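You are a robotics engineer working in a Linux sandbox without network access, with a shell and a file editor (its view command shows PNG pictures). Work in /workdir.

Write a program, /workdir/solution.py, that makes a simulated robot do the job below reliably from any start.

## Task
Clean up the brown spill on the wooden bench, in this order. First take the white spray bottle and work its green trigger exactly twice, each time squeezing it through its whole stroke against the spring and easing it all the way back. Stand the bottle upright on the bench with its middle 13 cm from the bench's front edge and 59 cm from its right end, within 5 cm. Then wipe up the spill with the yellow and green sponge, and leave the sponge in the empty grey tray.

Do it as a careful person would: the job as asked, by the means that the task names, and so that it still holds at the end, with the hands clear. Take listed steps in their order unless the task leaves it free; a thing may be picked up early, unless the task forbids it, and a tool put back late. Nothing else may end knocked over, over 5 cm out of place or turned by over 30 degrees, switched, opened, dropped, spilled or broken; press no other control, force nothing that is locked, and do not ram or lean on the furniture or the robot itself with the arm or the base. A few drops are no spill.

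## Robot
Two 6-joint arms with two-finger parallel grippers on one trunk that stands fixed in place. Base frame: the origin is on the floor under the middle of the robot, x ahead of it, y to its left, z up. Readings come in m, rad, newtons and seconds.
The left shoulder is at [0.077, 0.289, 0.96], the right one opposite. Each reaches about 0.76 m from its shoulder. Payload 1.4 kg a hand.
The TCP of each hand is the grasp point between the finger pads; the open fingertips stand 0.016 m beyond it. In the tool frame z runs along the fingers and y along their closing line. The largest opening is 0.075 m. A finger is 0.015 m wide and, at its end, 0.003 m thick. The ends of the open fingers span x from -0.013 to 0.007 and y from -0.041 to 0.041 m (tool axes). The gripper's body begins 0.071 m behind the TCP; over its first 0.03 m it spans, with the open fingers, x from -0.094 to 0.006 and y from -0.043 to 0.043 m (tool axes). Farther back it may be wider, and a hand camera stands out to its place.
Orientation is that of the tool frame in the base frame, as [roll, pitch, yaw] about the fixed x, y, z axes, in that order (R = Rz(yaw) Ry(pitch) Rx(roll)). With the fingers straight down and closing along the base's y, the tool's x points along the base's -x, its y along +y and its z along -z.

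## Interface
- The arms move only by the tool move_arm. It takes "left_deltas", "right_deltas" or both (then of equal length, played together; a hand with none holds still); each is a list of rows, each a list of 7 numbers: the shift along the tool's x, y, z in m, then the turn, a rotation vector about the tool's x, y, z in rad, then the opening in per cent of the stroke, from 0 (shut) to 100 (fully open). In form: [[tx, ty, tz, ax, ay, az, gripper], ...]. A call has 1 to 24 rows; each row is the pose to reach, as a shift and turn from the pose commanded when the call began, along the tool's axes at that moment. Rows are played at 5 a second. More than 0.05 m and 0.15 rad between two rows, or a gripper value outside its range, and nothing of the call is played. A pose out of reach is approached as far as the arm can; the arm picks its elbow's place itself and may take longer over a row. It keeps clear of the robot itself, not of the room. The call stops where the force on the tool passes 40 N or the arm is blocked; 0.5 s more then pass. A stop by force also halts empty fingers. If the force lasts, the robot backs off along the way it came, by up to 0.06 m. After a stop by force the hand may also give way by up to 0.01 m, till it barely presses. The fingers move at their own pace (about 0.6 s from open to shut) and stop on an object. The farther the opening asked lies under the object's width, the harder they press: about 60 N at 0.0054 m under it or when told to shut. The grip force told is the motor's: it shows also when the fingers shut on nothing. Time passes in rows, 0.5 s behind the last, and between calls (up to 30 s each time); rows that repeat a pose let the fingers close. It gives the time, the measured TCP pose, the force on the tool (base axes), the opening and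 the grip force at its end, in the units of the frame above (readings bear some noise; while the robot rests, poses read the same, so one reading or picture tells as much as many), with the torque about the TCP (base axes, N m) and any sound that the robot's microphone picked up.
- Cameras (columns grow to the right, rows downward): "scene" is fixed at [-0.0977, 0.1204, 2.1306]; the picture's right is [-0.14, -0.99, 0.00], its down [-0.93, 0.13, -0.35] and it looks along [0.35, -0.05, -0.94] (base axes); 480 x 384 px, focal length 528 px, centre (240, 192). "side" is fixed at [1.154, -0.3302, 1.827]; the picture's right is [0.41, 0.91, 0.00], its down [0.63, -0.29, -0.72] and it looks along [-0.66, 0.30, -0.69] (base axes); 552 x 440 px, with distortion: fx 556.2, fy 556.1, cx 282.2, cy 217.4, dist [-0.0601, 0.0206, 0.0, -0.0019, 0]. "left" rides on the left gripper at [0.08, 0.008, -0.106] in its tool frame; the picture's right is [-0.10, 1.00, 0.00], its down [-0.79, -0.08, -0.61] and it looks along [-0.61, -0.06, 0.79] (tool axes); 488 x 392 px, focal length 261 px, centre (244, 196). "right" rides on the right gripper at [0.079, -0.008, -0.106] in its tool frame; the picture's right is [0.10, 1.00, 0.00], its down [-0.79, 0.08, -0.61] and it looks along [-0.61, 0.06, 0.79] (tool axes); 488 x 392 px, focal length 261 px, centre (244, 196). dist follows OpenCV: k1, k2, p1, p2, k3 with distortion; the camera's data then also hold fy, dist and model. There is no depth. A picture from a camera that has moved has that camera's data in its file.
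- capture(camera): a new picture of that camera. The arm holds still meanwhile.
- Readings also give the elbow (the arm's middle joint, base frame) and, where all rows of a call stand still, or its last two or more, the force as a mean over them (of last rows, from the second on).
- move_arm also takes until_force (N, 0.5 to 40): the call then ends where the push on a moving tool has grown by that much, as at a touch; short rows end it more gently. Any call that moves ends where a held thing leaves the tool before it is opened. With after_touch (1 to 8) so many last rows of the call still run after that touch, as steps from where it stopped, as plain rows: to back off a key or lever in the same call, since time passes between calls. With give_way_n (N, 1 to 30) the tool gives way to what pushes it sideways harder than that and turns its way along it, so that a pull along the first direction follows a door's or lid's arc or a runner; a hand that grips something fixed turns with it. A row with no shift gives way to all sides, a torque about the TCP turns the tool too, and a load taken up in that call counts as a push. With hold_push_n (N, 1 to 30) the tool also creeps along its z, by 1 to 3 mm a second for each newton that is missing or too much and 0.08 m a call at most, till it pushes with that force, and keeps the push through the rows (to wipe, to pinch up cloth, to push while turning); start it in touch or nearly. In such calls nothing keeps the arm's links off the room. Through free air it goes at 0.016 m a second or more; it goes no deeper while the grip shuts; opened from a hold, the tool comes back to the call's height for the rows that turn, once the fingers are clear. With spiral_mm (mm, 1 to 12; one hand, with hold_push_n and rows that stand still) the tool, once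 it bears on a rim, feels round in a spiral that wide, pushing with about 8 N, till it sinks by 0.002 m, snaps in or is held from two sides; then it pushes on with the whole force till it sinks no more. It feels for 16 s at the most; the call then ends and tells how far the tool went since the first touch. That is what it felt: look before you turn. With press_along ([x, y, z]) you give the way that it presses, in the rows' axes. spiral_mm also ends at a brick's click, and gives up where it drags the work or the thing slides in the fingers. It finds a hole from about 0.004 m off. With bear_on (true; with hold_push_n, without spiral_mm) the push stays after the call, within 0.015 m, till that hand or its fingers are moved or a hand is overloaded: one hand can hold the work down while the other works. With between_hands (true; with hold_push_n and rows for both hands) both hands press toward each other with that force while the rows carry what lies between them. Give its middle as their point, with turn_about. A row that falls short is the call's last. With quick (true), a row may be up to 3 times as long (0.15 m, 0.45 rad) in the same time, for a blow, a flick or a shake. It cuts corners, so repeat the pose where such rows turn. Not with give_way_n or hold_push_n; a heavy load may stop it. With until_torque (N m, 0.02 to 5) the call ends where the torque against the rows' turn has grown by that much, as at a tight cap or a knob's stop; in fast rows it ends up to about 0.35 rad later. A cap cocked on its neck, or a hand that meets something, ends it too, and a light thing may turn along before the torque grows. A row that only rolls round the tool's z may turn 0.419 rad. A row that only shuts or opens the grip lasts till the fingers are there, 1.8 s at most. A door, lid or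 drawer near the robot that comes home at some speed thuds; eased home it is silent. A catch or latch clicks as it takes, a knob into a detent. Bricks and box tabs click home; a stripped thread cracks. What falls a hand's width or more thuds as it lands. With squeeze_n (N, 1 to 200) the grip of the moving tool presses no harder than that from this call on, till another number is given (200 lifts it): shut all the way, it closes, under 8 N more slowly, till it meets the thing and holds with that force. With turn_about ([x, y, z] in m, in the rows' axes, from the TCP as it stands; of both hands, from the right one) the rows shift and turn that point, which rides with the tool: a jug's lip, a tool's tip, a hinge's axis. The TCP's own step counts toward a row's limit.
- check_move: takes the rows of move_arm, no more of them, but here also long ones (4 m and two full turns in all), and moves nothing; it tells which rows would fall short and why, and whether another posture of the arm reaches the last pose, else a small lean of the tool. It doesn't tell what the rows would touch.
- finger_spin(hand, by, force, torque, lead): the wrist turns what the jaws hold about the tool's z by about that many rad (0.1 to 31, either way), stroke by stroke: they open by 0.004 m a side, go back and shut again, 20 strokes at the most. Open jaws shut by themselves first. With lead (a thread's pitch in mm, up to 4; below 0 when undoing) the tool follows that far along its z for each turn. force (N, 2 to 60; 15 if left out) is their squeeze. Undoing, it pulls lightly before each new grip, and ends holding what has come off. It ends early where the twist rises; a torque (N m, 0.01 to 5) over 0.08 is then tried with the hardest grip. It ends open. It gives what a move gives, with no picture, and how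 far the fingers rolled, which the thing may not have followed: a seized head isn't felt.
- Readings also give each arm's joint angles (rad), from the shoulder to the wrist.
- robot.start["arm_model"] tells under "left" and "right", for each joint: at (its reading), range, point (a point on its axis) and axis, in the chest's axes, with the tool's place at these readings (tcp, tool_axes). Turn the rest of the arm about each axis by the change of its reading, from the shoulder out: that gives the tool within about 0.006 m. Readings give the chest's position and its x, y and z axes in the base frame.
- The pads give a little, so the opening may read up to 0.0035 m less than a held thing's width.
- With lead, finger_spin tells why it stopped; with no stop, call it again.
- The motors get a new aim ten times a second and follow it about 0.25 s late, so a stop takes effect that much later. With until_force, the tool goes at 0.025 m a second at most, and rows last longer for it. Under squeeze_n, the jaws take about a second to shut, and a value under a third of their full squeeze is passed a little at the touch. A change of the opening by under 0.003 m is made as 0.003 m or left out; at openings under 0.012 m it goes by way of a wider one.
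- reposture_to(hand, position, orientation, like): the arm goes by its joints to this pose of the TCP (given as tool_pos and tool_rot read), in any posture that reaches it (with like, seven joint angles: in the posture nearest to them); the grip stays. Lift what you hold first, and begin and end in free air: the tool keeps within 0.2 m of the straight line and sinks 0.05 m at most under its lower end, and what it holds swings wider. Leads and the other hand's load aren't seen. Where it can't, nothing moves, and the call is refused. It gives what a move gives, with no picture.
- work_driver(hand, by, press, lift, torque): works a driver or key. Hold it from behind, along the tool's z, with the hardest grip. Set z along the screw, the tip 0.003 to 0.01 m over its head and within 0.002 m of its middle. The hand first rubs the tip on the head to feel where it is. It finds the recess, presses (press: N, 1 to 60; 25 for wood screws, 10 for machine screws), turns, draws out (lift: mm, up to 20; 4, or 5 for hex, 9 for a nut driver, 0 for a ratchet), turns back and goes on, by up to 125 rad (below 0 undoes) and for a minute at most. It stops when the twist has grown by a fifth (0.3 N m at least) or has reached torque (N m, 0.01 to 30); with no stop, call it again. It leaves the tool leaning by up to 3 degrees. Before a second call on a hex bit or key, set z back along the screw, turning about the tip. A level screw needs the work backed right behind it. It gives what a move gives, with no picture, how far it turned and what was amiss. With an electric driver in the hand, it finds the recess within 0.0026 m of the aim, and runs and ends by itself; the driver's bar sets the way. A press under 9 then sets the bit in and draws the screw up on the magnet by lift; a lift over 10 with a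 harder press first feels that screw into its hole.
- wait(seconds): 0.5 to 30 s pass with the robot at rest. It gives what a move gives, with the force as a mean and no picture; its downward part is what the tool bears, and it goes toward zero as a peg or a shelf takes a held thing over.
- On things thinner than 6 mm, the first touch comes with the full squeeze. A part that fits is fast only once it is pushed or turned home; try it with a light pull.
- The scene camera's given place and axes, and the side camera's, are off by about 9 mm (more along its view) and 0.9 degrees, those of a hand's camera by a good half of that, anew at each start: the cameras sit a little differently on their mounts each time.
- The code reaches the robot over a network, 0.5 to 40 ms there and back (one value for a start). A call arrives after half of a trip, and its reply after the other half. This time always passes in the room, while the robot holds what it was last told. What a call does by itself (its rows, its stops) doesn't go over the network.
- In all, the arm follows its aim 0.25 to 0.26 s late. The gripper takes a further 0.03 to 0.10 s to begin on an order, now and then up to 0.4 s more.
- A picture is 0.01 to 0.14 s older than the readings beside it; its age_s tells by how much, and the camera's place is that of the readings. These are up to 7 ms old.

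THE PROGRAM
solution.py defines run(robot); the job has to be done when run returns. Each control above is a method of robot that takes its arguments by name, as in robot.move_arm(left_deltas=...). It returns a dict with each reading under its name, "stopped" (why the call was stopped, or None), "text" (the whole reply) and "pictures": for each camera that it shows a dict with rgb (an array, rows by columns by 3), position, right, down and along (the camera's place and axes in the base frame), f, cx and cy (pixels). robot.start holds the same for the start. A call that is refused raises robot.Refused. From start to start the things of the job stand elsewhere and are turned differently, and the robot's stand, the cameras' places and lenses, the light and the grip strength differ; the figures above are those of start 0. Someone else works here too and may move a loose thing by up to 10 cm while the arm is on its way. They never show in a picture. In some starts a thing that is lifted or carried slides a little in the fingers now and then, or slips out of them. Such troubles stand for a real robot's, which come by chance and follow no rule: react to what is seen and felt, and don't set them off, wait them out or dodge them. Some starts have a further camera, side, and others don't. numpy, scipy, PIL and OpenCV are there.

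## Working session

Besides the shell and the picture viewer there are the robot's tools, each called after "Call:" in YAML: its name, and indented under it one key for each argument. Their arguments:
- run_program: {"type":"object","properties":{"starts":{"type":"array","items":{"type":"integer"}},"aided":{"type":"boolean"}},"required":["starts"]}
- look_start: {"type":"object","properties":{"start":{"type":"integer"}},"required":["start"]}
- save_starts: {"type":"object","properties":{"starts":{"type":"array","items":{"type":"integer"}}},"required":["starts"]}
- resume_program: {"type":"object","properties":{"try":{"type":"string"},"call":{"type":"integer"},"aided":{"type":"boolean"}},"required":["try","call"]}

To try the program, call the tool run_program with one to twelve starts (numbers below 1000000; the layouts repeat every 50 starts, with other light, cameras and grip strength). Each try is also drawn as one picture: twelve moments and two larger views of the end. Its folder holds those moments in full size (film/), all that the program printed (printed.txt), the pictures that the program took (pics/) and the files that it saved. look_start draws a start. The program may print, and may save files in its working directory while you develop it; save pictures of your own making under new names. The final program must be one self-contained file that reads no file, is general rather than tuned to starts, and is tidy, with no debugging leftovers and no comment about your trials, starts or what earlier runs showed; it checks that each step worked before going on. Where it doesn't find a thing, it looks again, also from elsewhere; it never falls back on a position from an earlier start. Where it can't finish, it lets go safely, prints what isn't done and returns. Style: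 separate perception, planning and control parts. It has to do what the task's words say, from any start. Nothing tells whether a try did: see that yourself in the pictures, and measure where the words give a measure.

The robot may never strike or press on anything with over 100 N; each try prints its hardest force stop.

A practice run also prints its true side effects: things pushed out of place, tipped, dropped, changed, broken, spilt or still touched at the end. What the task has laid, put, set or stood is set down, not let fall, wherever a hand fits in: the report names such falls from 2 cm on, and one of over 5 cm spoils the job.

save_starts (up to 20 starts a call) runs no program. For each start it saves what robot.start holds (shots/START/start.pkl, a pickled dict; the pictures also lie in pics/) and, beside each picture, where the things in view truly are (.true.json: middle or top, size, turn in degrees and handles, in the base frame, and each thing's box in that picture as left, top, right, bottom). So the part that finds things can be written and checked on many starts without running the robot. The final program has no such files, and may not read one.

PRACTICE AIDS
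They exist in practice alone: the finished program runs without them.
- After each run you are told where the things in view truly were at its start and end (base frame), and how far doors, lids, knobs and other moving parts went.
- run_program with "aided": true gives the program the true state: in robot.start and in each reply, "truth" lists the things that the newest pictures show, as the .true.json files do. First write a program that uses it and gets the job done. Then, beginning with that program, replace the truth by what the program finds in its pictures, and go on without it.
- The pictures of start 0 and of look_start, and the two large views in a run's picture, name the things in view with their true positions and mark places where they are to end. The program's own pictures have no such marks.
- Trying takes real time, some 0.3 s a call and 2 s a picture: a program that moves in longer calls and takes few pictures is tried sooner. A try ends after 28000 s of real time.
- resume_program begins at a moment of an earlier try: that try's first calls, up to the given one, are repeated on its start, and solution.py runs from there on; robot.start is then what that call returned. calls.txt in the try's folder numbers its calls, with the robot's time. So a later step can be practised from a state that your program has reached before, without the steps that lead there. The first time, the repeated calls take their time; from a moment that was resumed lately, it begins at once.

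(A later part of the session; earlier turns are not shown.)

Call:
run_program:
  starts: [162,122,123,124,125,126,127,128,129,130,131,132]

```text
start 162: the program ran to its end; ended at 318 s after 166 calls; force stops 0; side effects: none; picture: runs/036_start162/film.png
truly, at the start (base frame, m): spray bottle trigger middle [0.41, -0.169, 0.945], turned to -0.0 degrees (shut 0.0, open 20.0); spray bottle middle [0.446, -0.163, 0.855], turned 9.0 degrees; bench front strip top [0.5, 0.05, 0.72], turned -90.0 degrees; sponge middle [0.477, 0.162, 0.736]; fittings tray middle [0.43, 0.346, 0.742], turned 24.0 degrees
truly, at the end (base frame, m): spray bottle trigger middle [0.526, -0.265, 0.945], turned to -0.0 degrees (shut 0.0, open 20.0); spray bottle middle [0.489, -0.259, 0.855], turned 171.0 degrees; bench front strip top [0.5, 0.05, 0.72], turned -90.0 degrees; sponge middle [0.429, 0.34, 0.74]; fittings tray middle [0.428, 0.345, 0.742], turned 25.0 degrees
truly, parts that move: spray bottle trigger turns from 0 (shut) to 20 (open) degrees: -0 at the start, -0 to 20 on the way, -0 at the end; screwdriver reverse button slides from 0 (shut) to 3 (open) mm: -0 at the start, -0 to -0 on the way, -0 at the end; screwdriver forward button slides from 0 (shut) to 3 (open) mm: -0 at the start, -0 to -0 on the way, -0 at the end; screwdriver bit holder turns from 0 (shut) to 360 (open) degrees: 0 at the start, 0 to 0 on the way, 0 at the end
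The job is done.

start 122: the program ran to its end; ended at 286 s after 150 calls; force stops 0; side effects: none; picture: runs/036_start122/film.png
truly, at the start (base frame, m): spray bottle trigger middle [0.534, -0.201, 0.945], turned to -0.0 degrees (shut 0.0, open 20.0); spray bottle middle [0.533, -0.165, 0.855], turned 92.0 degrees; bench front strip top [0.5, 0.05, 0.72], turned -90.0 degrees; sponge middle [0.474, 0.161, 0.736]; fittings tray middle [0.487, 0.384, 0.742], turned -59.0 degrees
truly, at the end (base frame, m): spray bottle trigger middle [0.522, -0.265, 0.945], turned to -0.0 degrees (shut 0.0, open 20.0); spray bottle middle [0.486, -0.259, 0.855], turned 170.0 degrees; bench front strip top [0.5, 0.05, 0.72], turned -90.0 degrees; sponge middle [0.487, 0.39, 0.74]; fittings tray middle [0.486, 0.385, 0.742], turned -58.0 degrees
truly, parts that move: spray bottle trigger turns from 0 (shut) to 20 (open) degrees: -0 at the start, -0 to 20 on the way, -0 at the end; screwdriver bit holder turns from 0 (shut) to 360 (open) degrees: 0 at the start, 0 to 0 on the way, 0 at the end; screwdriver reverse button slides from 0 (shut) to 3 (open) mm: -0 at the start, -0 to -0 on the way, -0 at the end; screwdriver forward button slides from 0 (shut) to 3 (open) mm: -0 at the start, -0 to -0 on the way, -0 at the end
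The job is done.

start 123: the program ran to its end; ended at 288 s after 145 calls; force stops 0; side effects: none; picture: runs/036_start123/film.png
truly, at the start (base frame, m): spray bottle trigger middle [0.41, -0.185, 0.945], turned to -0.0 degrees (shut 0.0, open 20.0); spray bottle middle [0.406, -0.149, 0.855], turned 96.0 degrees; bench front strip top [0.45, 0.05, 0.72], turned -90.0 degrees; sponge middle [0.451, 0.133, 0.736]; fittings tray middle [0.42, 0.297, 0.742], turned -2.0 degrees
truly, at the end (base frame, m): spray bottle trigger middle [0.47, -0.251, 0.945], turned to -0.0 degrees (shut 0.0, open 20.0); spray bottle middle [0.433, -0.245, 0.855], turned 170.0 degrees; bench front strip top [0.45, 0.05, 0.72], turned -90.0 degrees; sponge middle [0.411, 0.298, 0.74]; fittings tray middle [0.411, 0.297, 0.742], turned -1.0 degrees
truly, parts that move: spray bottle trigger turns from 0 (shut) to 20 (open) degrees: -0 at the start, -0 to 20 on the way, -0 at the end; screwdriver reverse button slides from 0 (shut) to 3 (open) mm: -0 at the start, -0 to -0 on the way, -0 at the end; screwdriver forward button slides from 0 (shut) to 3 (open) mm: -0 at the start, -0 to -0 on the way, -0 at the end; screwdriver bit holder turns from 0 (shut) to 360 (open) degrees: 0 at the start, 0 to 0 on the way, 0 at the end
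The job is done.

start 124: the program ran to its end; ended at 320 s after 171 calls; force stops 0; side effects: none; picture: runs/036_start124/film.png
truly, at the start (base frame, m): spray bottle trigger middle [0.485, -0.094, 0.945], turned to -0.0 degrees (shut 0.0, open 20.0); spray bottle middle [0.521, -0.091, 0.855], turned 4.0 degrees; bench front strip top [0.55, 0.1, 0.72], turned -90.0 degrees; sponge middle [0.595, 0.202, 0.736]; fittings tray middle [0.54, 0.403, 0.742], turned 139.0 degrees
truly, at the end (base frame, m): spray bottle trigger middle [0.581, -0.201, 0.945], turned to -0.0 degrees (shut 0.0, open 20.0); spray bottle middle [0.545, -0.207, 0.855], turned -170.0 degrees; bench front strip top [0.55, 0.1, 0.72], turned -90.0 degrees; sponge middle [0.539, 0.408, 0.74]; fittings tray middle [0.538, 0.404, 0.742], turned 139.0 degrees
truly, parts that move: spray bottle trigger turns from 0 (shut) to 20 (open) degrees: -0 at the start, -0 to 20 on the way, -0 at the end; screwdriver reverse button slides from 0 (shut) to 3 (open) mm: -0 at the start, -0 to -0 on the way, -0 at the end; screwdriver forward button slides from 0 (shut) to 3 (open) mm: -0 at the start, -0 to -0 on the way, -0 at the end; screwdriver bit holder turns from 0 (shut) to 360 (open) degrees: 0 at the start, 0 to 0 on the way, 0 at the end
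The job is done.

start 125: the program ran to its end; ended at 281 s after 151 calls; force stops 0; side effects: none; picture: runs/036_start125/film.png
truly, at the start (base frame, m): spray bottle trigger middle [0.571, -0.155, 0.945], turned to -0.0 degrees (shut 0.0, open 20.0); spray bottle middle [0.58, -0.191, 0.855], turned -75.0 degrees; bench front strip top [0.55, 0.0, 0.72], turned -90.0 degrees; sponge middle [0.551, 0.094, 0.736]; fittings tray middle [0.574, 0.363, 0.742], turned -88.0 degrees
truly, at the end (base frame, m): spray bottle trigger middle [0.576, -0.32, 0.945], turned to -0.0 degrees (shut 0.0, open 20.0); spray bottle middle [0.54, -0.314, 0.855], turned 171.0 degrees; bench front strip top [0.55, 0.0, 0.72], turned -90.0 degrees; sponge middle [0.58, 0.364, 0.74]; fittings tray middle [0.574, 0.363, 0.742], turned -88.0 degrees
truly, parts that move: spray bottle trigger turns from 0 (shut) to 20 (open) degrees: -0 at the start, -0 to 20 on the way, -0 at the end; screwdriver reverse button slides from 0 (shut) to 3 (open) mm: -0 at the start, -0 to -0 on the way, -0 at the end; screwdriver forward button slides from 0 (shut) to 3 (open) mm: -0 at the start, -0 to -0 on the way, -0 at the end; screwdriver bit holder turns from 0 (shut) to 360 (open) degrees: 0 at the start, 0 to 0 on the way, 0 at the end
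The job is done.

start 126: the program ran to its end; ended at 293 s after 147 calls; force stops 0; side effects: none; picture: runs/036_start126/film.png
truly, at the start (base frame, m): spray bottle trigger middle [0.449, -0.174, 0.945], turned to -0.0 degrees (shut 0.0, open 20.0); spray bottle middle [0.431, -0.142, 0.855], turned 120.0 degrees; bench front strip top [0.5, 0.05, 0.72], turned -90.0 degrees; sponge middle [0.505, 0.147, 0.736]; fittings tray middle [0.44, 0.387, 0.742], turned 35.0 degrees
truly, at the end (base frame, m): spray bottle trigger middle [0.532, -0.266, 0.945], turned to -0.0 degrees (shut 0.0, open 20.0); spray bottle middle [0.496, -0.26, 0.855], turned 171.0 degrees; bench front strip top [0.5, 0.05, 0.72], turned -90.0 degrees; sponge middle [0.44, 0.386, 0.74]; fittings tray middle [0.44, 0.387, 0.742], turned 35.0 degrees
truly, parts that move: spray bottle trigger turns from 0 (shut) to 20 (open) degrees: -0 at the start, -0 to 20 on the way, -0 at the end; screwdriver reverse button slides from 0 (shut) to 3 (open) mm: -0 at the start, -0 to -0 on the way, -0 at the end; screwdriver forward button slides from 0 (shut) to 3 (open) mm: -0 at the start, -0 to -0 on the way, -0 at the end; screwdriver bit holder turns from 0 (shut) to 360 (open) degrees: 0 at the start, 0 to 0 on the way, 0 at the end
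The job is done.

start 127: the program ran to its end; ended at 267 s after 131 calls; force stops 0; side effects: none; picture: runs/036_start127/film.png
truly, at the start (base frame, m): spray bottle trigger middle [0.525, -0.134, 0.945], turned to -0.0 degrees (shut 0.0, open 20.0); spray bottle middle [0.494, -0.114, 0.855], turned 147.0 degrees; bench front strip top [0.5, 0.05, 0.72], turned -90.0 degrees; sponge middle [0.543, 0.146, 0.736]; fittings tray middle [0.468, 0.328, 0.742], turned -165.0 degrees
truly, at the end (base frame, m): spray bottle trigger middle [0.518, -0.264, 0.945], turned to -0.0 degrees (shut 0.0, open 20.0); spray bottle middle [0.482, -0.258, 0.855], turned 171.0 degrees; bench front strip top [0.5, 0.05, 0.72], turned -90.0 degrees; sponge middle [0.456, 0.326, 0.74]; fittings tray middle [0.455, 0.325, 0.742], turned -164.0 degrees
truly, parts that move: spray bottle trigger turns from 0 (shut) to 20 (open) degrees: -0 at the start, -0 to 20 on the way, -0 at the end; screwdriver reverse button slides from 0 (shut) to 3 (open) mm: -0 at the start, -0 to -0 on the way, -0 at the end; screwdriver forward button slides from 0 (shut) to 3 (open) mm: -0 at the start, -0 to -0 on the way, -0 at the end; screwdriver bit holder turns from 0 (shut) to 360 (open) degrees: 0 at the start, 0 to 0 on the way, 0 at the end
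The job is done.

start 128: the program ran to its end; ended at 283 s after 149 calls; force stops 0; side effects: none; picture: runs/036_start128/film.png
truly, at the start (base frame, m): spray bottle trigger middle [0.426, -0.051, 0.945], turned to -0.0 degrees (shut 0.0, open 20.0); spray bottle middle [0.451, -0.077, 0.855], turned -47.0 degrees; bench front strip top [0.5, 0.1, 0.72], turned -90.0 degrees; sponge middle [0.43, 0.193, 0.736]; fittings tray middle [0.553, 0.449, 0.742], turned -130.0 degrees
truly, at the end (base frame, m): spray bottle trigger middle [0.527, -0.212, 0.945], turned to -0.0 degrees (shut 0.0, open 20.0); spray bottle middle [0.49, -0.213, 0.855], turned -179.0 degrees; bench front strip top [0.5, 0.1, 0.72], turned -90.0 degrees; sponge middle [0.555, 0.447, 0.74]; fittings tray middle [0.553, 0.449, 0.742], turned -130.0 degrees
truly, parts that move: spray bottle trigger turns from 0 (shut) to 20 (open) degrees: -0 at the start, -0 to 20 on the way, -0 at the end; screwdriver reverse button slides from 0 (shut) to 3 (open) mm: -0 at the start, -0 to -0 on the way, -0 at the end; screwdriver forward button slides from 0 (shut) to 3 (open) mm: -0 at the start, -0 to -0 on the way, -0 at the end; screwdriver bit holder turns from 0 (shut) to 360 (open) degrees: 0 at the start, 0 to 0 on the way, 0 at the end
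The job is done.

start 129: the program ran to its end; ended at 334 s after 175 calls; force stops 0; side effects: none; picture: runs/036_start129/film.png
truly, at the start (base frame, m): spray bottle trigger middle [0.581, -0.05, 0.945], turned to -0.0 degrees (shut 0.0, open 20.0); spray bottle middle [0.617, -0.058, 0.855], turned -12.0 degrees; bench front strip top [0.55, 0.1, 0.72], turned -90.0 degrees; sponge middle [0.482, 0.192, 0.736]; fittings tray middle [0.521, 0.382, 0.742], turned 142.0 degrees
truly, at the end (base frame, m): spray bottle trigger middle [0.577, -0.202, 0.945], turned to -0.0 degrees (shut 0.0, open 20.0); spray bottle middle [0.541, -0.208, 0.855], turned -170.0 degrees; bench front strip top [0.55, 0.1, 0.72], turned -90.0 degrees; sponge middle [0.518, 0.386, 0.74]; fittings tray middle [0.518, 0.383, 0.742], turned 142.0 degrees
truly, parts that move: spray bottle trigger turns from 0 (shut) to 20 (open) degrees: -0 at the start, -0 to 20 on the way, -0 at the end; screwdriver reverse button slides from 0 (shut) to 3 (open) mm: -0 at the start, -0 to -0 on the way, -0 at the end; screwdriver forward button slides from 0 (shut) to 3 (open) mm: -0 at the start, -0 to -0 on the way, -0 at the end; screwdriver bit holder turns from 0 (shut) to 360 (open) degrees: 0 at the start, 0 to 0 on the way, 0 at the end
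The job is done.

start 130: the program ran to its end; ended at 290 s after 146 calls; force stops 0; side effects: none; picture: runs/036_start130/film.png
truly, at the start (base frame, m): spray bottle trigger middle [0.517, -0.167, 0.945], turned to -0.0 degrees (shut 0.0, open 20.0); spray bottle middle [0.513, -0.131, 0.855], turned 96.0 degrees; bench front strip top [0.5, 0.05, 0.72], turned -90.0 degrees; sponge middle [0.415, 0.147, 0.736]; fittings tray middle [0.443, 0.378, 0.742], turned 54.0 degrees
truly, at the end (base frame, m): spray bottle trigger middle [0.524, -0.252, 0.945], turned to -0.0 degrees (shut 0.0, open 20.0); spray bottle middle [0.488, -0.252, 0.855], turned -180.0 degrees; bench front strip top [0.5, 0.05, 0.72], turned -90.0 degrees; sponge middle [0.443, 0.378, 0.74]; fittings tray middle [0.443, 0.378, 0.742], turned 54.0 degrees
truly, parts that move: spray bottle trigger turns from 0 (shut) to 20 (open) degrees: -0 at the start, -0 to 20 on the way, -0 at the end; screwdriver reverse button slides from 0 (shut) to 3 (open) mm: -0 at the start, -0 to -0 on the way, -0 at the end; screwdriver forward button slides from 0 (shut) to 3 (open) mm: -0 at the start, -0 to -0 on the way, -0 at the end; screwdriver bit holder turns from 0 (shut) to 360 (open) degrees: 0 at the start, 0 to 0 on the way, 0 at the end
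The job is done.

start 131: the program ran to its end; ended at 335 s after 172 calls; force stops 0; side effects: none; picture: runs/036_start131/film.png
truly, at the start (base frame, m): spray bottle trigger middle [0.461, -0.121, 0.945], turned to -0.0 degrees (shut 0.0, open 20.0); spray bottle middle [0.487, -0.096, 0.855], turned 44.0 degrees; bench front strip top [0.5, 0.1, 0.72], turned -90.0 degrees; sponge middle [0.419, 0.3, 0.736]; fittings tray middle [0.573, 0.37, 0.742], turned 145.0 degrees
truly, at the end (base frame, m): spray bottle trigger middle [0.517, -0.209, 0.945], turned to -0.0 degrees (shut 0.0, open 20.0); spray bottle middle [0.481, -0.209, 0.855], turned -179.0 degrees; bench front strip top [0.5, 0.1, 0.72], turned -90.0 degrees; sponge middle [0.577, 0.377, 0.74]; fittings tray middle [0.573, 0.37, 0.742], turned 145.0 degrees
truly, parts that move: spray bottle trigger turns from 0 (shut) to 20 (open) degrees: -0 at the start, -0 to 20 on the way, -0 at the end; screwdriver reverse button slides from 0 (shut) to 3 (open) mm: -0 at the start, -0 to -0 on the way, -0 at the end; screwdriver forward button slides from 0 (shut) to 3 (open) mm: -0 at the start, -0 to -0 on the way, -0 at the end; screwdriver bit holder turns from 0 (shut) to 360 (open) degrees: 0 at the start, 0 to 0 on the way, 0 at the end
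The job is done.

start 132: the program ran to its end; ended at 322 s after 167 calls; force stops 0; side effects: none; picture: runs/036_start132/film.png
truly, at the start (base frame, m): spray bottle trigger middle [0.456, -0.186, 0.945], turned to -0.0 degrees (shut 0.0, open 20.0); spray bottle middle [0.492, -0.184, 0.855], turned 3.0 degrees; bench front strip top [0.45, 0.0, 0.72], turned -90.0 degrees; sponge middle [0.512, 0.09, 0.736]; fittings tray middle [0.419, 0.304, 0.742], turned 158.0 degrees
truly, at the end (base frame, m): spray bottle trigger middle [0.469, -0.312, 0.945], turned to -0.0 degrees (shut 0.0, open 20.0); spray bottle middle [0.435, -0.3, 0.855], turned 160.0 degrees; bench front strip top [0.45, 0.0, 0.72], turned -90.0 degrees; sponge middle [0.42, 0.31, 0.74]; fittings tray middle [0.419, 0.304, 0.742], turned 158.0 degrees
truly, parts that move: spray bottle trigger turns from 0 (shut) to 20 (open) degrees: -0 at the start, -0 to 20 on the way, -0 at the end; screwdriver reverse button slides from 0 (shut) to 3 (open) mm: -0 at the start, -0 to -0 on the way, -0 at the end; screwdriver forward button slides from 0 (shut) to 3 (open) mm: -0 at the start, -0 to -0 on the way, -0 at the end; screwdriver bit holder turns from 0 (shut) to 360 (open) degrees: 0 at the start, 0 to 0 on the way, 0 at the end
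The job is done.
```

```bash
cd /workdir; cat build.sh; wc -l src/*.py; ls runs | tail -5
```

```text
#!/bin/bash
cd /workdir; cat src/a_head.py src/b_see.py src/c_plan.py src/d_ctl.py src/e_job.py > solution.py
[ "$1" = final ] || cat devwrap.py >> solution.py
python -c "import ast;ast.parse(open('solution.py').read())"
  130 src/a_head.py
  621 src/b_see.py
  434 src/c_plan.py
  177 src/d_ctl.py
  457 src/e_job.py
 1819 total
036_start129
036_start130
036_start131
036_start132
036_start162
```

```bash
cd /workdir; cat src/a_head.py src/b_see.py
```

```text
"""Clean up a spill on a bench: spray twice, stand the bottle aside, wipe, put the sponge in the tray.

The right hand holds the bottle by its head while the left hand pinches the trigger against the
collar. The left hand then wipes. Things are located by fitting their shapes to the pictures of
the hand cameras, always once more from close by before they are touched.

Parts: geometry, perception, planning, control, the job.
"""

import collections
import contextlib
import itertools
from dataclasses import dataclass
from functools import cached_property

import cv2
import numpy as np
from scipy.spatial.transform import Rotation

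BENCH_Z = 0.72
GOAL_FROM_FRONT = 0.13
GOAL_FROM_RIGHT = 0.59
STROKES = 2
MAX_OPENING = 0.075
EMPTY = 0.004       # fingers that shut further than this hold nothing
UP = np.array([0.0, 0.0, 1.0])
rad = np.radians


class Trouble(Exception):
    """A step cannot be finished."""


class Setback(Trouble):
    """A step went wrong in a way that a new attempt can mend."""


class Shortfall(Setback):
    """A hand did not get all the way to its goal."""


# ======================================================================================
# Geometry
# ======================================================================================


def norm(vector):
    return float(np.linalg.norm(vector))


def wrap(angle, period=2 * np.pi):
    return (angle + period / 2) % period - period / 2


def along(heading):
    """The level unit vector with this heading."""
    return np.array([np.cos(heading), np.sin(heading), 0.0])


def heading_of(vector):
    return float(np.arctan2(vector[1], vector[0]))


def on_bench(point, height=0.0):
    return np.array([point[0], point[1], BENCH_Z + height])


def turn(rotation_vector):
    return cv2.Rodrigues(np.asarray(rotation_vector, float))[0]


def turn_vector(matrix):
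    return Rotation.from_matrix(matrix).as_rotvec()


@dataclass(frozen=True, eq=False)
class Pose:
    """A place and an orientation; the columns of R are the frame's axes."""

    p: np.ndarray
    R: np.ndarray

    @staticmethod
    def upright(point, heading):
        """A thing that stands at this point with its x axis along the heading."""
        return Pose(np.asarray(point, float), turn(heading * UP))

    @staticmethod
    def tool(point, heading, dip):
        """A hand whose fingers point along the heading, dip below level and close level."""
        z = along(heading) * np.cos(dip) - UP * np.sin(dip)
        y = along(heading + np.pi / 2)
        return Pose(np.asarray(point, float), np.column_stack([np.cross(y, z), y, z]))

    def __matmul__(self, other):
        return Pose(self.p + self.R @ other.p, self.R @ other.R)

    def inverse(self):
        return Pose(-self.R.T @ self.p, self.R.T)

    def apply(self, points):
        return np.asarray(points) @ self.R.T + self.p

    def shifted(self, shift):
        return Pose(self.p + shift, self.R)

    def backed(self, distance):
        """Drawn back along its own z axis."""
        return self.shifted(-distance * self.R[:, 2])

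    def towards(self, other, share):
        swing = turn(share * turn_vector(other.R @ self.R.T))
        return Pose(self.p + share * (other.p - self.p), swing @ self.R)

    def gap(self, other):
        """Distance and angle to another pose."""
        return norm(other.p - self.p), norm(turn_vector(other.R @ self.R.T))

    @property
    def heading(self):
        return heading_of(self.R[:, 0])

    @property
    def lean(self):
        return float(np.arccos(np.clip(self.R[2, 2], -1, 1)))


ORIGIN = Pose(np.zeros(3), np.eye(3))


# ======================================================================================
# Perception
# ======================================================================================

# ---- Pictures ----


def ramp(values, low, high):
    return np.clip((values - low) / (high - low), 0, 1).astype(np.float32)


def blur(image, sigma):
    return cv2.GaussianBlur(image, (0, 0), sigma)


def close_gaps(mask):
    return cv2.morphologyEx(mask, cv2.MORPH_CLOSE, np.ones((5, 5), np.uint8))


def blobs(mask, least_area):
    """The connected patches of a mask as arrays of (column, row), the largest first."""
    _, labels, stats, _ = cv2.connectedComponentsWithStats(mask.astype(np.uint8))
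    areas = stats[:, cv2.CC_STAT_AREA]
    keep = [i for i in np.argsort(-areas) if i > 0 and areas[i] >= least_area]
    return [np.argwhere(labels == i)[:, ::-1] for i in keep]


def fill_hull(image, pixels, value):
    corners = np.round(np.clip(pixels, -20000, 20000) * 16).astype(np.int32)
    cv2.fillConvexPoly(image, cv2.convexHull(corners), value, cv2.LINE_8, 4)


def camera_pose(picture):
    axes = np.column_stack([picture["right"], picture["down"], picture["along"]])
    return Pose(np.array(picture["position"], float), Rotation.from_matrix(axes).as_matrix())


def true_colours(rgb, gains):
    """Without the camera's cast; overexposed wood gets back the red that its warmth suggests."""
    red, green, blue = cv2.split(np.float32(rgb) * np.float32(gains))
    warmth = (green + 8) / (blue + 8)
    share = ramp(np.float32(rgb[..., 0]), 240, 252) * ramp(warmth, 1.75, 1.55)
    return cv2.merge([red + share * np.maximum(green * np.sqrt(warmth) - red, 0), green, blue])


class View:
    """A picture with the pose of its camera, whose axes are right, down and along."""

    def __init__(self, picture, pose, gains=1.0):
        self.rgb = true_colours(np.asarray(picture["rgb"]), gains)
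        self.pose = pose
        self.focal = float(picture["f"])
        self.centre = np.array([picture["cx"], picture["cy"]]) - 0.5
        self.clear = np.ones(self.rgb.shape[:2], np.float32)

    def project(self, points):
        local = (np.asarray(points) - self.pose.p) @ self.pose.R
        return local[..., :2] / np.maximum(local[..., 2:], 0.01) * self.focal + self.centre

    def ray(self, pixel):
        return self.pose.R @ np.append((pixel - self.centre) / self.focal, 1.0)

    def at_height(self, pixel, z):
        """Where this pixel's ray meets a level plane, or None."""
        ray = self.ray(pixel)
        reach = (z - self.pose.p[2]) / ray[2]
        return self.pose.p + reach * ray if 0.03 < reach < 1.0 else None

    def pixels_per_metre(self, point):
        return self.focal / max((point - self.pose.p) @ self.pose.R[:, 2], 0.03)

    def hide(self, corners):
        """Disregard what lies behind a convex body."""
        fill_hull(self.clear, self.project(corners), 0.0)

    def hide_beyond(self, point, direction):
        """Disregard what is seen past an edge that has the bench on its right."""
        normal = np.cross(direction, point - self.pose.p) @ self.pose.R
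        rows, columns = np.indices(self.clear.shape)
        offset = normal[2] * self.focal - normal[:2] @ self.centre
        self.clear *= normal[0] * columns + normal[1] * rows + offset < 0

    @cached_property
    def chroma(self):
        """log(red / green) and log(green / blue): colour without brightness."""
        red, green, blue = cv2.split(np.log(blur(self.rgb, 0.7) + 8))
        return red - green, green - blue

    @cached_property
    def warmth(self):
        return self.chroma[0] + self.chroma[1]

    @cached_property
    def brightness(self):
        """Relative to the bench's wood."""
        level = blur(self.rgb[..., 1], 0.7)
        wood = level[(self.warmth > 0.22) & (self.warmth < 0.5) & (level > 70)]
        return level / (np.median(wood) if len(wood) > 500 else 170.0)

    @cached_property
    def green(self):
        """The share of each pixel that is green: at a rim, relative to the green beside it."""
        red, green, blue = cv2.split(blur(self.rgb, 0.5))
        sure = (green - np.maximum(red, blue)) / (green + 20) > 0.14
        excess = green - (red + blue) / 2
        beside = cv2.dilate(excess * sure, np.ones((5, 5), np.uint8))
        rim = ramp(excess / np.maximum(beside, 1), 0.2, 0.8) * (beside > 0)
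        return np.maximum(rim, cv2.erode(np.uint8(sure), np.ones((3, 3), np.uint8)))

    @cached_property
    def yellow(self):
        redder, less_blue = self.chroma
        return ramp(less_blue - redder, 0.30, 0.50) * ramp(redder, -0.2, -0.1)

    @cached_property
    def foam(self):
        """Either of the sponge's colours; its green pales where it is seen at a slant."""
        red, green, blue = cv2.split(blur(self.rgb, 1.5))
        pale_green = ramp((green - np.maximum(red, blue)) / (green + 20), 0.05, 0.09)
        return close_gaps(np.maximum.reduce([self.green, pale_green, self.yellow]))

    @cached_property
    def white(self):
        return ramp(np.abs(self.chroma).sum(0), 0.26, 0.18) * ramp(self.brightness, 0.3, 0.45)

    @cached_property
    def grey(self):
        return ramp(np.abs(self.chroma).sum(0), 0.24, 0.15) * ramp(self.brightness, 1.2, 1.0)


class TopView:
    """A level patch seen from straight above: rows run along its x, columns along its y."""

    def __init__(self, view, centre, half_size, cell=0.002, heading=0.0):
        self.cell = cell
        x, y = np.meshgrid(*(np.arange(-half, half, cell) for half in half_size), indexing="ij")
        self.points = Pose.upright(centre, heading).apply(np.dstack([x, y, 0 * x]))
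        self.pixels = view.project(self.points).astype(np.float32)
        self.seen = self.sample(view.clear) > 0.99

    def sample(self, image):
        return cv2.remap(image, self.pixels, None, cv2.INTER_LINEAR)

    def places(self, cells):
        return self.points[cells[:, 1], cells[:, 0]]

    def mean_beside(self, values, rows, columns):
        """For each cell, the mean in a box at these offsets from it; NaN if mostly unseen."""
        reach = np.abs([rows, columns]).max()
        box = np.zeros((2 * reach + 1,) * 2, np.float32)
        box[reach + rows[0]:reach + rows[1], reach + columns[0]:reach + columns[1]] = 1
        total, count = (cv2.filter2D(np.float32(image), -1, box, borderType=cv2.BORDER_CONSTANT)
                        for image in (values * self.seen, self.seen))
        return np.where(count > 0.45 * box.sum(), total / np.maximum(count, 1), np.nan)


# ---- Shapes: convex parts that are coloured, or plain and only hide what is behind them ----


@dataclass
class Part:
    corners: np.ndarray
    coloured: bool

    def far_to_near(self, eye):
        return [self]


@dataclass
class Split:
    """Two groups of parts with a plane between them, which settles which hides the other."""

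    normal: tuple
    offset: float
    behind: object
    ahead: object

    def far_to_near(self, eye):
        order = (self.behind, self.ahead)
        far, near = order if eye @ self.normal > self.offset else order[::-1]
        return far.far_to_near(eye) + near.far_to_near(eye)


@dataclass
class Shape:
    parts: object
    centre: tuple
    radius: float


def slab(profile, width, coloured):
    """A profile in x and z, drawn out along y."""
    corners = [(x, y, z) for x, z in profile for y in (-width / 2, width / 2)]
    return Part(np.array(corners), coloured)


def rounded(length, width, radius, z):
    """The outline of a level rectangle with round corners."""
    angles = np.repeat(np.arange(4) * np.pi / 2, 5) + np.tile(np.linspace(0, np.pi / 2, 5), 4)
    quarters = np.repeat([(1, 1), (-1, 1), (-1, -1), (1, -1)], 5, axis=0)
    outline = quarters * (length / 2 - radius, width / 2 - radius)
    outline += radius * np.column_stack([np.cos(angles), np.sin(angles)])
    return np.column_stack([outline, np.full(len(outline), z)])


def block(length, width, radius, bottom, top, coloured):
    return Part(np.vstack([rounded(length, width, radius, z) for z in (bottom, top)]), coloured)


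def cylinder(radius, bottom, top, coloured):
    return block(2 * radius, 2 * radius, radius, bottom, top, coloured)


def bottle_shape():
    """The bottle from its shoulder up, green parts coloured. Origin: its foot; x: the nozzle."""
    x_axis, z_axis = (1, 0, 0), (0, 0, 1)
    shoulder = np.vstack([rounded(0.07, 0.04, 0.02, 0.14), rounded(0.03, 0.03, 0.015, 0.18)])
    neck = Split(z_axis, 0.18, Part(shoulder, False), cylinder(0.0155, 0.18, 0.2056, False))
    cap = Split(z_axis, 0.2235, cylinder(0.0163, 0.2056, 0.2235, True),
                cylinder(0.010, 0.2235, 0.237, True))
    trigger = Split(
        z_axis, 0.22,
        slab([(0.0408, 0.22), (0.0478, 0.22), (0.044, 0.1997), (0.0398, 0.1997)], 0.012, True),
        slab([(0.040, 0.246), (0.0334, 0.244), (0.0408, 0.22), (0.0478, 0.22)], 0.012, True))
    under_head = Split(x_axis, 0.03, Split(z_axis, 0.2056, neck, cap), trigger)
    head = slab([(-0.018, 0.235), (0.005, 0.236), (0.046, 0.2476), (0.046, 0.27), (-0.018, 0.27)],
                0.025, False)
    tail = slab([(-0.018, 0.235), (-0.018, 0.27), (-0.026, 0.268), (-0.033, 0.26),
                 (-0.044, 0.228), (-0.039, 0.224)], 0.025, False)
    nozzle = slab([(0.046, 0.251), (0.059, 0.251), (0.059, 0.266), (0.046, 0.266)], 0.015, True)
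    middle = Split((-0.28, 0, 1), 0.2346, under_head, head)
    parts = Split(x_axis, 0.046, Split(x_axis, -0.018, tail, middle), nozzle)
    return Shape(parts, (0.012, 0, 0.228), 0.075)


BOTTLE = bottle_shape()
BOTTLE_MIDDLE = np.array([0.005, 0.0, 0.135])
COLLAR = np.array([0.0, 0.0, 0.216])
SPONGE_SIZE = np.array([0.09, 0.06, 0.032])
SPONGE = Shape(block(0.09, 0.06, 0.008, 0.0, 0.032, True), (0, 0, 0.016), 0.085)
TRAY_SIZE = np.array([0.15, 0.11, 0.045])
TRAY = Shape(Part(np.vstack([rounded(0.136, 0.096, 0.008, 0.0), rounded(0.15, 0.11, 0.008, 0.042),
                             rounded(0.15, 0.11, 0.008, 0.045)]), True), (0, 0, 0.022), 0.135)


# ---- Fitting a shape to a colour mask ----


class Fitter:
    """Compares a shape with a mask, in a square cut-out around a place."""

    FINE = 3

    def __init__(self, view, mask, shape, place, size=110):
        self.view, self.shape = view, shape
        span = 2 * shape.radius * view.pixels_per_metre(place)
        self.size = int(min(size, span))
        self.zoom = self.size / span
        self.corner = view.project(place) - span / 2
        self.metres_per_cell = 2 * shape.radius / self.size
        self.mask = self.cut(mask)
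        self.clear = (self.cut(view.clear) > 0.99).astype(np.float32)

    def cut(self, image):
        shift = -self.corner * self.zoom
        matrix = np.array([[self.zoom, 0, shift[0]], [0, self.zoom, shift[1]]])
        return cv2.warpAffine(blur(image, 0.35 / self.zoom), matrix, (self.size, self.size))

    def draw(self, pose, coloured=True):
        canvas = np.zeros((self.size * self.FINE,) * 2, np.uint8)
        for part in self.shape.parts.far_to_near(pose.inverse().apply(self.view.pose.p)):
            cells = (self.view.project(pose.apply(part.corners)) - self.corner) * self.zoom
            fill_hull(canvas, (cells + 0.5) * self.FINE - 0.5, 255 * (part.coloured == coloured))
        small = cv2.resize(canvas, (self.size, self.size), interpolation=cv2.INTER_AREA)
        return small * self.clear / 255
< truncated lines 406-431 >
...im = cv2.dilate(drawn, np.ones((7, 7), np.uint8)) * self.clear
        shared = np.minimum(drawn, self.mask).sum()
        overlap = shared / max(np.maximum(drawn, self.mask * rim).sum(), 1.0)
        return Sighting(pose, overlap, (2 * shared - drawn.sum()) * self.metres_per_cell ** 2)

    def best_fit(self, guesses, spread, blurs):
        return best_of(self.judge(self.refine(guess, spread, blurs)) for guess in guesses)


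@dataclass
class Sighting:
    pose: Pose
    overlap: float      # of shape and mask, 0 to 1
    evidence: float     # area that agrees less area that does not, in square metres


def best_of(sightings):
    return max(filter(None, sightings), key=lambda found: found.overlap, default=None)


COARSE_TO_FINE = (6, 6, 4, 4, 3, 2, 2, 1.5, 1, 1)
ROUGH = (0.03, 0.03, 0.015, rad(4), rad(4), rad(25))
NEAR = (0.012, 0.012, 0.008, rad(4), rad(4), rad(8))
FLAT = (0.012, 0.012, 0.004, rad(1), rad(1), rad(8))
LEANING = (0.03, 0.03, 0.015, rad(20), rad(20), rad(25))


def is_standing_bottle(fitter, pose):
    """Whether a fit of the green parts is upright and has white where the bottle is white."""
    plain = fitter.draw(pose, coloured=False)
    return pose.lean < rad(15) and (plain * fitter.cut(fitter.view.white)).sum() > 0.6 * plain.sum()


def track_bottle(view, guess, spread=NEAR):
    """The bottle near where it is expected, or None."""
    fitter = Fitter(view, view.green, BOTTLE, guess.apply(BOTTLE.centre), size=140)
    found = fitter.best_fit([guess], spread, (10, 8) + COARSE_TO_FINE + (1,))
    good = found.overlap > 0.6 and found.evidence > 0.6e-4
    return found if good and is_standing_bottle(fitter, found.pose) else None


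def catch_bottle(view, guess):
    """The bottle within some centimetres of where it is expected, or None."""
    collar, guesses = guess.apply(COLLAR), [guess]
    for blob in blobs(view.green * view.clear > 0.5, 30)[:4]:
        ray = view.ray(blob.mean(0))
        shift = view.pose.p + ray / norm(ray) * norm(collar - view.pose.p) - collar
        if norm(shift) < 0.06:
            guesses.append(guess.shifted(shift))
    return best_of(track_bottle(view, pose, ROUGH) for pose in guesses)


def find_bottle(view):
    """The standing bottle anywhere in the picture, or None."""
    sightings = []
    for blob in blobs(view.green * view.clear > 0.5, 15)[:10]:
        collar = view.at_height(blob.mean(0), BENCH_Z + COLLAR[2])
        if collar is None or len(blob) > (0.06 * view.pixels_per_metre(collar)) ** 2:
            continue
        fitter = Fitter(view, view.green, BOTTLE, collar, size=64)
        target = blur(fitter.mask * fitter.clear, 2)
        guesses = [Pose.upright(on_bench(collar), rad(h)) for h in range(0, 360, 15)]
        guesses.sort(key=lambda pose: np.square(target - blur(fitter.draw(pose), 2)).sum())
        for guess in guesses[:5]:
            found = fitter.best_fit([guess], ROUGH, (4, 3, 2, 2, 1.5, 1, 1))
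            if found.overlap > 0.5 and is_standing_bottle(fitter, found.pose):
                sightings.append(found)
    if not sightings:
        return None
    best = track_bottle(view, max(sightings, key=lambda found: found.evidence).pose)
    return best if best and best.evidence > 3.5e-4 else None


def fit_flat_thing(view, mask, shape, places):
    """The best fit of a thing that lies on the bench at one of these places, or None."""
    def rough_fit(place):
        fitter = Fitter(view, mask, shape, on_bench(place, shape.centre[2]), size=70)
        guesses = [Pose.upright(on_bench(place), heading) for heading in rad([-60, 0, 60])]
        found = fitter.best_fit(guesses, ROUGH, (5, 5, 4, 3, 2, 2, 1))
        return found if found.evidence > 0.2 * shape.radius ** 2 else None

    rough = best_of(map(rough_fit, places))
    if rough is None:
        return None
    guesses = [Pose.upright(on_bench(rough.pose.p), rough.pose.heading + swing)
               for swing in rad([0, 90])]
    fitter = Fitter(view, mask, shape, guesses[0].apply(shape.centre))
    return fitter.best_fit(guesses, ROUGH, COARSE_TO_FINE)


def fit_leaning_sponge(view, flat):
    """The best fit of a sponge with one edge up on the tray's rim, where a flat fit has it."""
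    middle = view.at_height(view.project(flat.apply(SPONGE.centre)), BENCH_Z + 0.04)
    if middle is None:
        return None
    leans = rad([(0, 30, 0), (0, -30, 0), (30, 0, 0), (-30, 0, 0)])
    guesses = [Pose.upright(middle, flat.heading + swing) @ Pose(ORIGIN.p, turn(lean))
               for swing, lean in itertools.product(rad([0, 90]), leans)]
    return Fitter(view, view.foam, SPONGE, middle).best_fit(
        [guess.backed(SPONGE.centre[2]) for guess in guesses], LEANING, COARSE_TO_FINE)


def mostly_in_picture(view, shape, pose):
    pixels = view.project(pose.apply(shape.parts.corners))
    return np.all((pixels >= 0) & (pixels < view.clear.shape[::-1]), axis=1).mean() > 0.7


def hide_near_walls(view, tray):
    """Disregard the walls between the camera and the tray's inside, but not foam before them."""
    eye = tray.inverse().apply(view.pose.p)
    corners = TRAY.parts.corners * (1, 1, 1.15)
    foam = view.clear * (view.foam > 0.5)
    for axis, half in enumerate(TRAY_SIZE[:2] / 2):
        if abs(eye[axis]) > half:
            view.hide(tray.apply(corners[corners[:, axis] * np.sign(eye[axis]) > half - 0.016]))
    view.clear = np.maximum(view.clear, foam)


def tray_mask(view, front_x):
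    """What is grey; the sponge is disregarded, and so is the floor, which is grey as well."""
    view.clear *= cv2.dilate(view.foam, np.ones((9, 9), np.uint8)) < 0.5
    view.hide_beyond(on_bench((front_x + 0.015, 0)), (0, 1, 0))
    return close_gaps(view.grey)


def find_sponge(view, front_x, tray):
    """The sponge on the bench, in the tray or on its rim, or None."""
    hide_near_walls(view, tray)
    places = []
    for blob in blobs(view.foam * view.clear > 0.5, 150)[:6]:
        place = view.at_height(blob.mean(0), BENCH_Z + SPONGE_SIZE[2] / 2)
        if place is not None and -0.03 < place[0] - front_x < 0.36:
            if 0.002 < len(blob) / view.pixels_per_metre(place) ** 2 < 0.016:
                places.append(place)
    found = fit_flat_thing(view, view.foam, SPONGE, places)
    if found is None:
        return None
    if found.overlap < 0.97 and norm((found.pose.p - tray.p)[:2]) < 0.09:
        found = best_of([found, fit_leaning_sponge(view, found.pose)])
    plausible = found.overlap > 0.8 and -0.035 < found.pose.p[2] - BENCH_Z < 0.065
    return found if plausible and mostly_in_picture(view, SPONGE, found.pose) else None


def find_tray(view, front_x):
    """The tray, empty or with the sponge in it, or None."""
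    top = TopView(view, (front_x + 0.16, 0.1, BENCH_Z + 0.025), (0.2, 0.7), cell=0.005)
    grey = top.sample(view.grey + 0.5 * view.foam) * top.seen * (top.points[..., 0] > front_x)
    contrast = blur(grey, 6) - blur(grey, 18)
    peaks = (contrast == cv2.dilate(contrast, np.ones((15, 15), np.uint8))) & (contrast > 0.25)
    peaks &= top.points[..., 0] < front_x + 0.3
    places = top.points[peaks][np.argsort(-contrast[peaks])][:5]
    found = fit_flat_thing(view, tray_mask(view, front_x), TRAY, places)
    if found is None or found.overlap < 0.88 or not mostly_in_picture(view, TRAY, found.pose):
        return None
    return found if abs(found.pose.p[2] - BENCH_Z) < 0.035 and found.pose.lean < rad(12) else None


def track_flat_thing(view, mask, shape, guess):
    """A thing near where it is expected to lie, or None."""
    fitter = Fitter(view, mask, shape, guess.apply(shape.centre))
    found = fitter.best_fit([guess], FLAT, COARSE_TO_FINE)
    distance, angle = found.pose.gap(guess)
    return found if found.overlap > 0.85 and distance < 0.03 and angle < rad(12) else None


def track_sponge(view, guess, tray):
    hide_near_walls(view, tray)
    return track_flat_thing(view, view.foam, SPONGE, guess)


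def track_tray(view, guess, front_x):
    return track_flat_thing(view, tray_mask(view, front_x), TRAY, guess)


def find_stain(view, centre, half_size):
    """The points of a patch of the bench that are browner than its wood, and the share seen."""
    top = TopView(view, on_bench(centre), half_size)
    warmth, redder = top.sample(view.warmth), top.sample(view.chroma[0])
    colourful = cv2.dilate(view.foam, np.ones((7, 7), np.uint8))
    bare = top.seen & (top.sample(colourful) < 0.5) & (top.sample(view.brightness) > 0.55)
    wood = bare & (warmth > 0.18)
    if wood.sum() < 200:
        return [], 0.0
    brown = (bare & (warmth > np.percentile(warmth[wood], 35) + 0.17)
             & (redder > np.percentile(redder[wood], 35) + 0.06))
    return [top.places(blob) for blob in blobs(brown, 5)], float(top.seen.mean())


def find_spill(view, centre, half_size):
    """The points of the whole spill within a patch, or None."""
    patches, _ = find_stain(view, centre, half_size)
    return patches[0] if patches and len(patches[0]) > 300 else None


def find_corner(view, centre, half_size):
    """The front right corner of the bench within a patch, or None."""
    best, corner = 1.0, None
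    for skew in rad(np.arange(-9, 10, 3)):
        top = TopView(view, on_bench(centre), half_size, heading=skew)
        level = top.sample(view.brightness)
        warm = top.seen & (top.sample(view.warmth) > 0.12)
        if warm.sum() < 500:
            return None
        wood = ramp(level / np.percentile(level[warm], 85), 0.55, 0.8) * warm
        front = top.mean_beside(wood, (0, 5), (0, 25)) - top.mean_beside(wood, (-5, 0), (0, 25))
        end = top.mean_beside(wood, (0, 25), (0, 5)) - top.mean_beside(wood, (0, 25), (-5, 0))
        inside = top.mean_beside(wood, (0, 35), (0, 35))
        score = np.where((np.minimum(front, end) > 0.55) & (inside > 0.75), front + end, 0)
        if score.max() > best:
            best, corner = score.max(), top.points.reshape(-1, 3)[score.argmax()]
    return corner


# ---- The hand cameras, calibrated against their own fingers and the room's edges ----

FINGERTIP = np.array([0.0057, 0.0393, 0.016])
FINGER = np.array([(0.008, -0.002, 0.018), (0.008, 0.005, 0.018), (-0.004, -0.002, 0.018),
                   (0.007, 0.024, -0.04), (0.007, 0.028, -0.06), (0.007, -0.002, -0.06),
                   (-0.05, -0.002, -0.04), (-0.08, -0.002, -0.06)])
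PALM = np.array([(x, y, z) for x in (0.008, -0.09) for y in (-0.07, 0.07) for z in (-0.057, -0.1)])


def finger_corners(opening):
    """The corners of both fingers in the tool frame."""
    finger = FINGER + (0, opening / 2, 0)
    return finger, finger * (1, -1, 1)


def find_fingertip(level, expected):
    """The end of a dark finger that comes from below, to a fraction of a pixel, or None."""
    left, top = np.round(expected - (28, 28)).astype(int)
    window = cv2.resize(level[top:top + 64, left:left + 56], None, fx=4, fy=4)
    dark, light = np.percentile(window, 4), np.percentile(window, 60)
    fingers = blobs(window < (dark + light) / 2, 1000)
    if not fingers or light < 1.5 * dark:
        return None
    columns, rows = fingers[0].T
    end = rows.min()
    width = np.count_nonzero(rows == end + 40) / 4
    if end < 4 or rows.max() < window.shape[0] - 1 or not 10.5 < width < 17.5:
        return None
    return np.array([left + (columns[rows < end + 16].mean() + 0.5) / 4, top + end / 4]) - 0.5


def find_straight_edges(view):
    """For each straight edge, the normal of its plane through the camera, and its length."""
    grey = np.uint8(255 * np.sqrt(np.clip(view.rgb.mean(2) / 255, 0, 1)))
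    lines = cv2.createLineSegmentDetector().detect(grey)[0]
    clear = cv2.erode(view.clear, np.ones((9, 9), np.uint8))
    for first, last in [] if lines is None else lines.reshape(-1, 2, 2):
        column, row = ((first + last) / 2).astype(int)
        if norm(last - first) > 15 and clear[row, column]:
            normal = np.cross(view.ray(first), view.ray(last))
            yield normal / norm(normal), min(norm(last - first), 120)


def misalignment(view):
    """The small turn that squares a view with the room, and its weight (3 x 3), or None.

    The plane of an edge that runs along an axis of the room has its normal square to that axis.
    """
    edges = list(find_straight_edges(view))
    if len(edges) < 10:
        return None
    normals, lengths = (np.array(column) for column in zip(*edges))
    trials = Rotation.from_rotvec(rad(list(itertools.product(np.arange(-9, 10, 1.5), repeat=3))))
    misfit = np.abs(trials.as_matrix() @ normals.T).min(1)
    votes = np.exp(-np.square(misfit / rad(1.2))) @ lengths
    swing = trials[np.argmax(votes * np.exp(-np.square(trials.magnitude() / rad(20))))].as_matrix()
    for scale in rad([1.5, 1.2, 1.0, 0.8, 0.6, 0.6]):
        turned = normals @ swing.T
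        axes = np.eye(3)[np.abs(turned).argmin(1)]
        errors, slopes = (turned * axes).sum(1), np.cross(turned, axes)
        weighted = slopes.T * lengths / (1 + np.square(errors / scale)) ** 2
        support = weighted @ slopes
        swing = turn(-np.linalg.solve(support + np.eye(3), weighted @ errors)) @ swing
    if np.linalg.eigvalsh(support)[0] < 40:
        return None
    return turn_vector(swing), np.linalg.inv(np.eye(3) + 50 * np.linalg.inv(support))


class HandCamera:
    """Learns its true place on the hand and its colour cast."""

    LESSONS = 5

    def __init__(self, picture, tool):
        self.given_mount = self.mount = tool.inverse() @ camera_pose(picture)
        self.brightest = np.zeros(picture["rgb"].shape[:2], np.float32)
        self.greys = []
        self.gains = np.ones(3)

    def calibrate(self, picture):
        """Learn from a picture with open, empty fingers."""
        if len(self.greys) < self.LESSONS:
            view = View(picture, self.given_mount)
            palm = view.rgb[-65:-10, 150:330].mean((0, 1))
            self.greys.append(palm / palm.mean())
            self.gains = 1 / np.mean(self.greys, axis=0)
            self.find_mount(view)

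    def find_mount(self, view):
        """Place the camera by the fingertips; over several pictures only the fingers stay dark."""
        self.brightest = np.maximum(self.brightest, view.rgb.max(2))
        tips = np.array([FINGERTIP, FINGERTIP * (1, -1, 1)])
        pixels = [find_fingertip(self.brightest, pixel) for pixel in view.project(tips)]
        if any(pixel is None for pixel in pixels):
            return
        rays = [view.ray(pixel) / norm(view.ray(pixel)) for pixel in pixels]
        across = [np.eye(3) - np.outer(ray, ray) for ray in rays]
        place = np.linalg.solve(sum(across), sum(a @ tip for a, tip in zip(across, tips)))
        if norm(place - self.given_mount.p) < 0.015:
            self.mount = Pose(place, self.given_mount.R)

    def view(self, picture, tool, opening):
        view = View(picture, tool @ self.mount, self.gains)
        for corners in (*finger_corners(opening), PALM):
            view.hide(tool.apply(corners))
        return view
```

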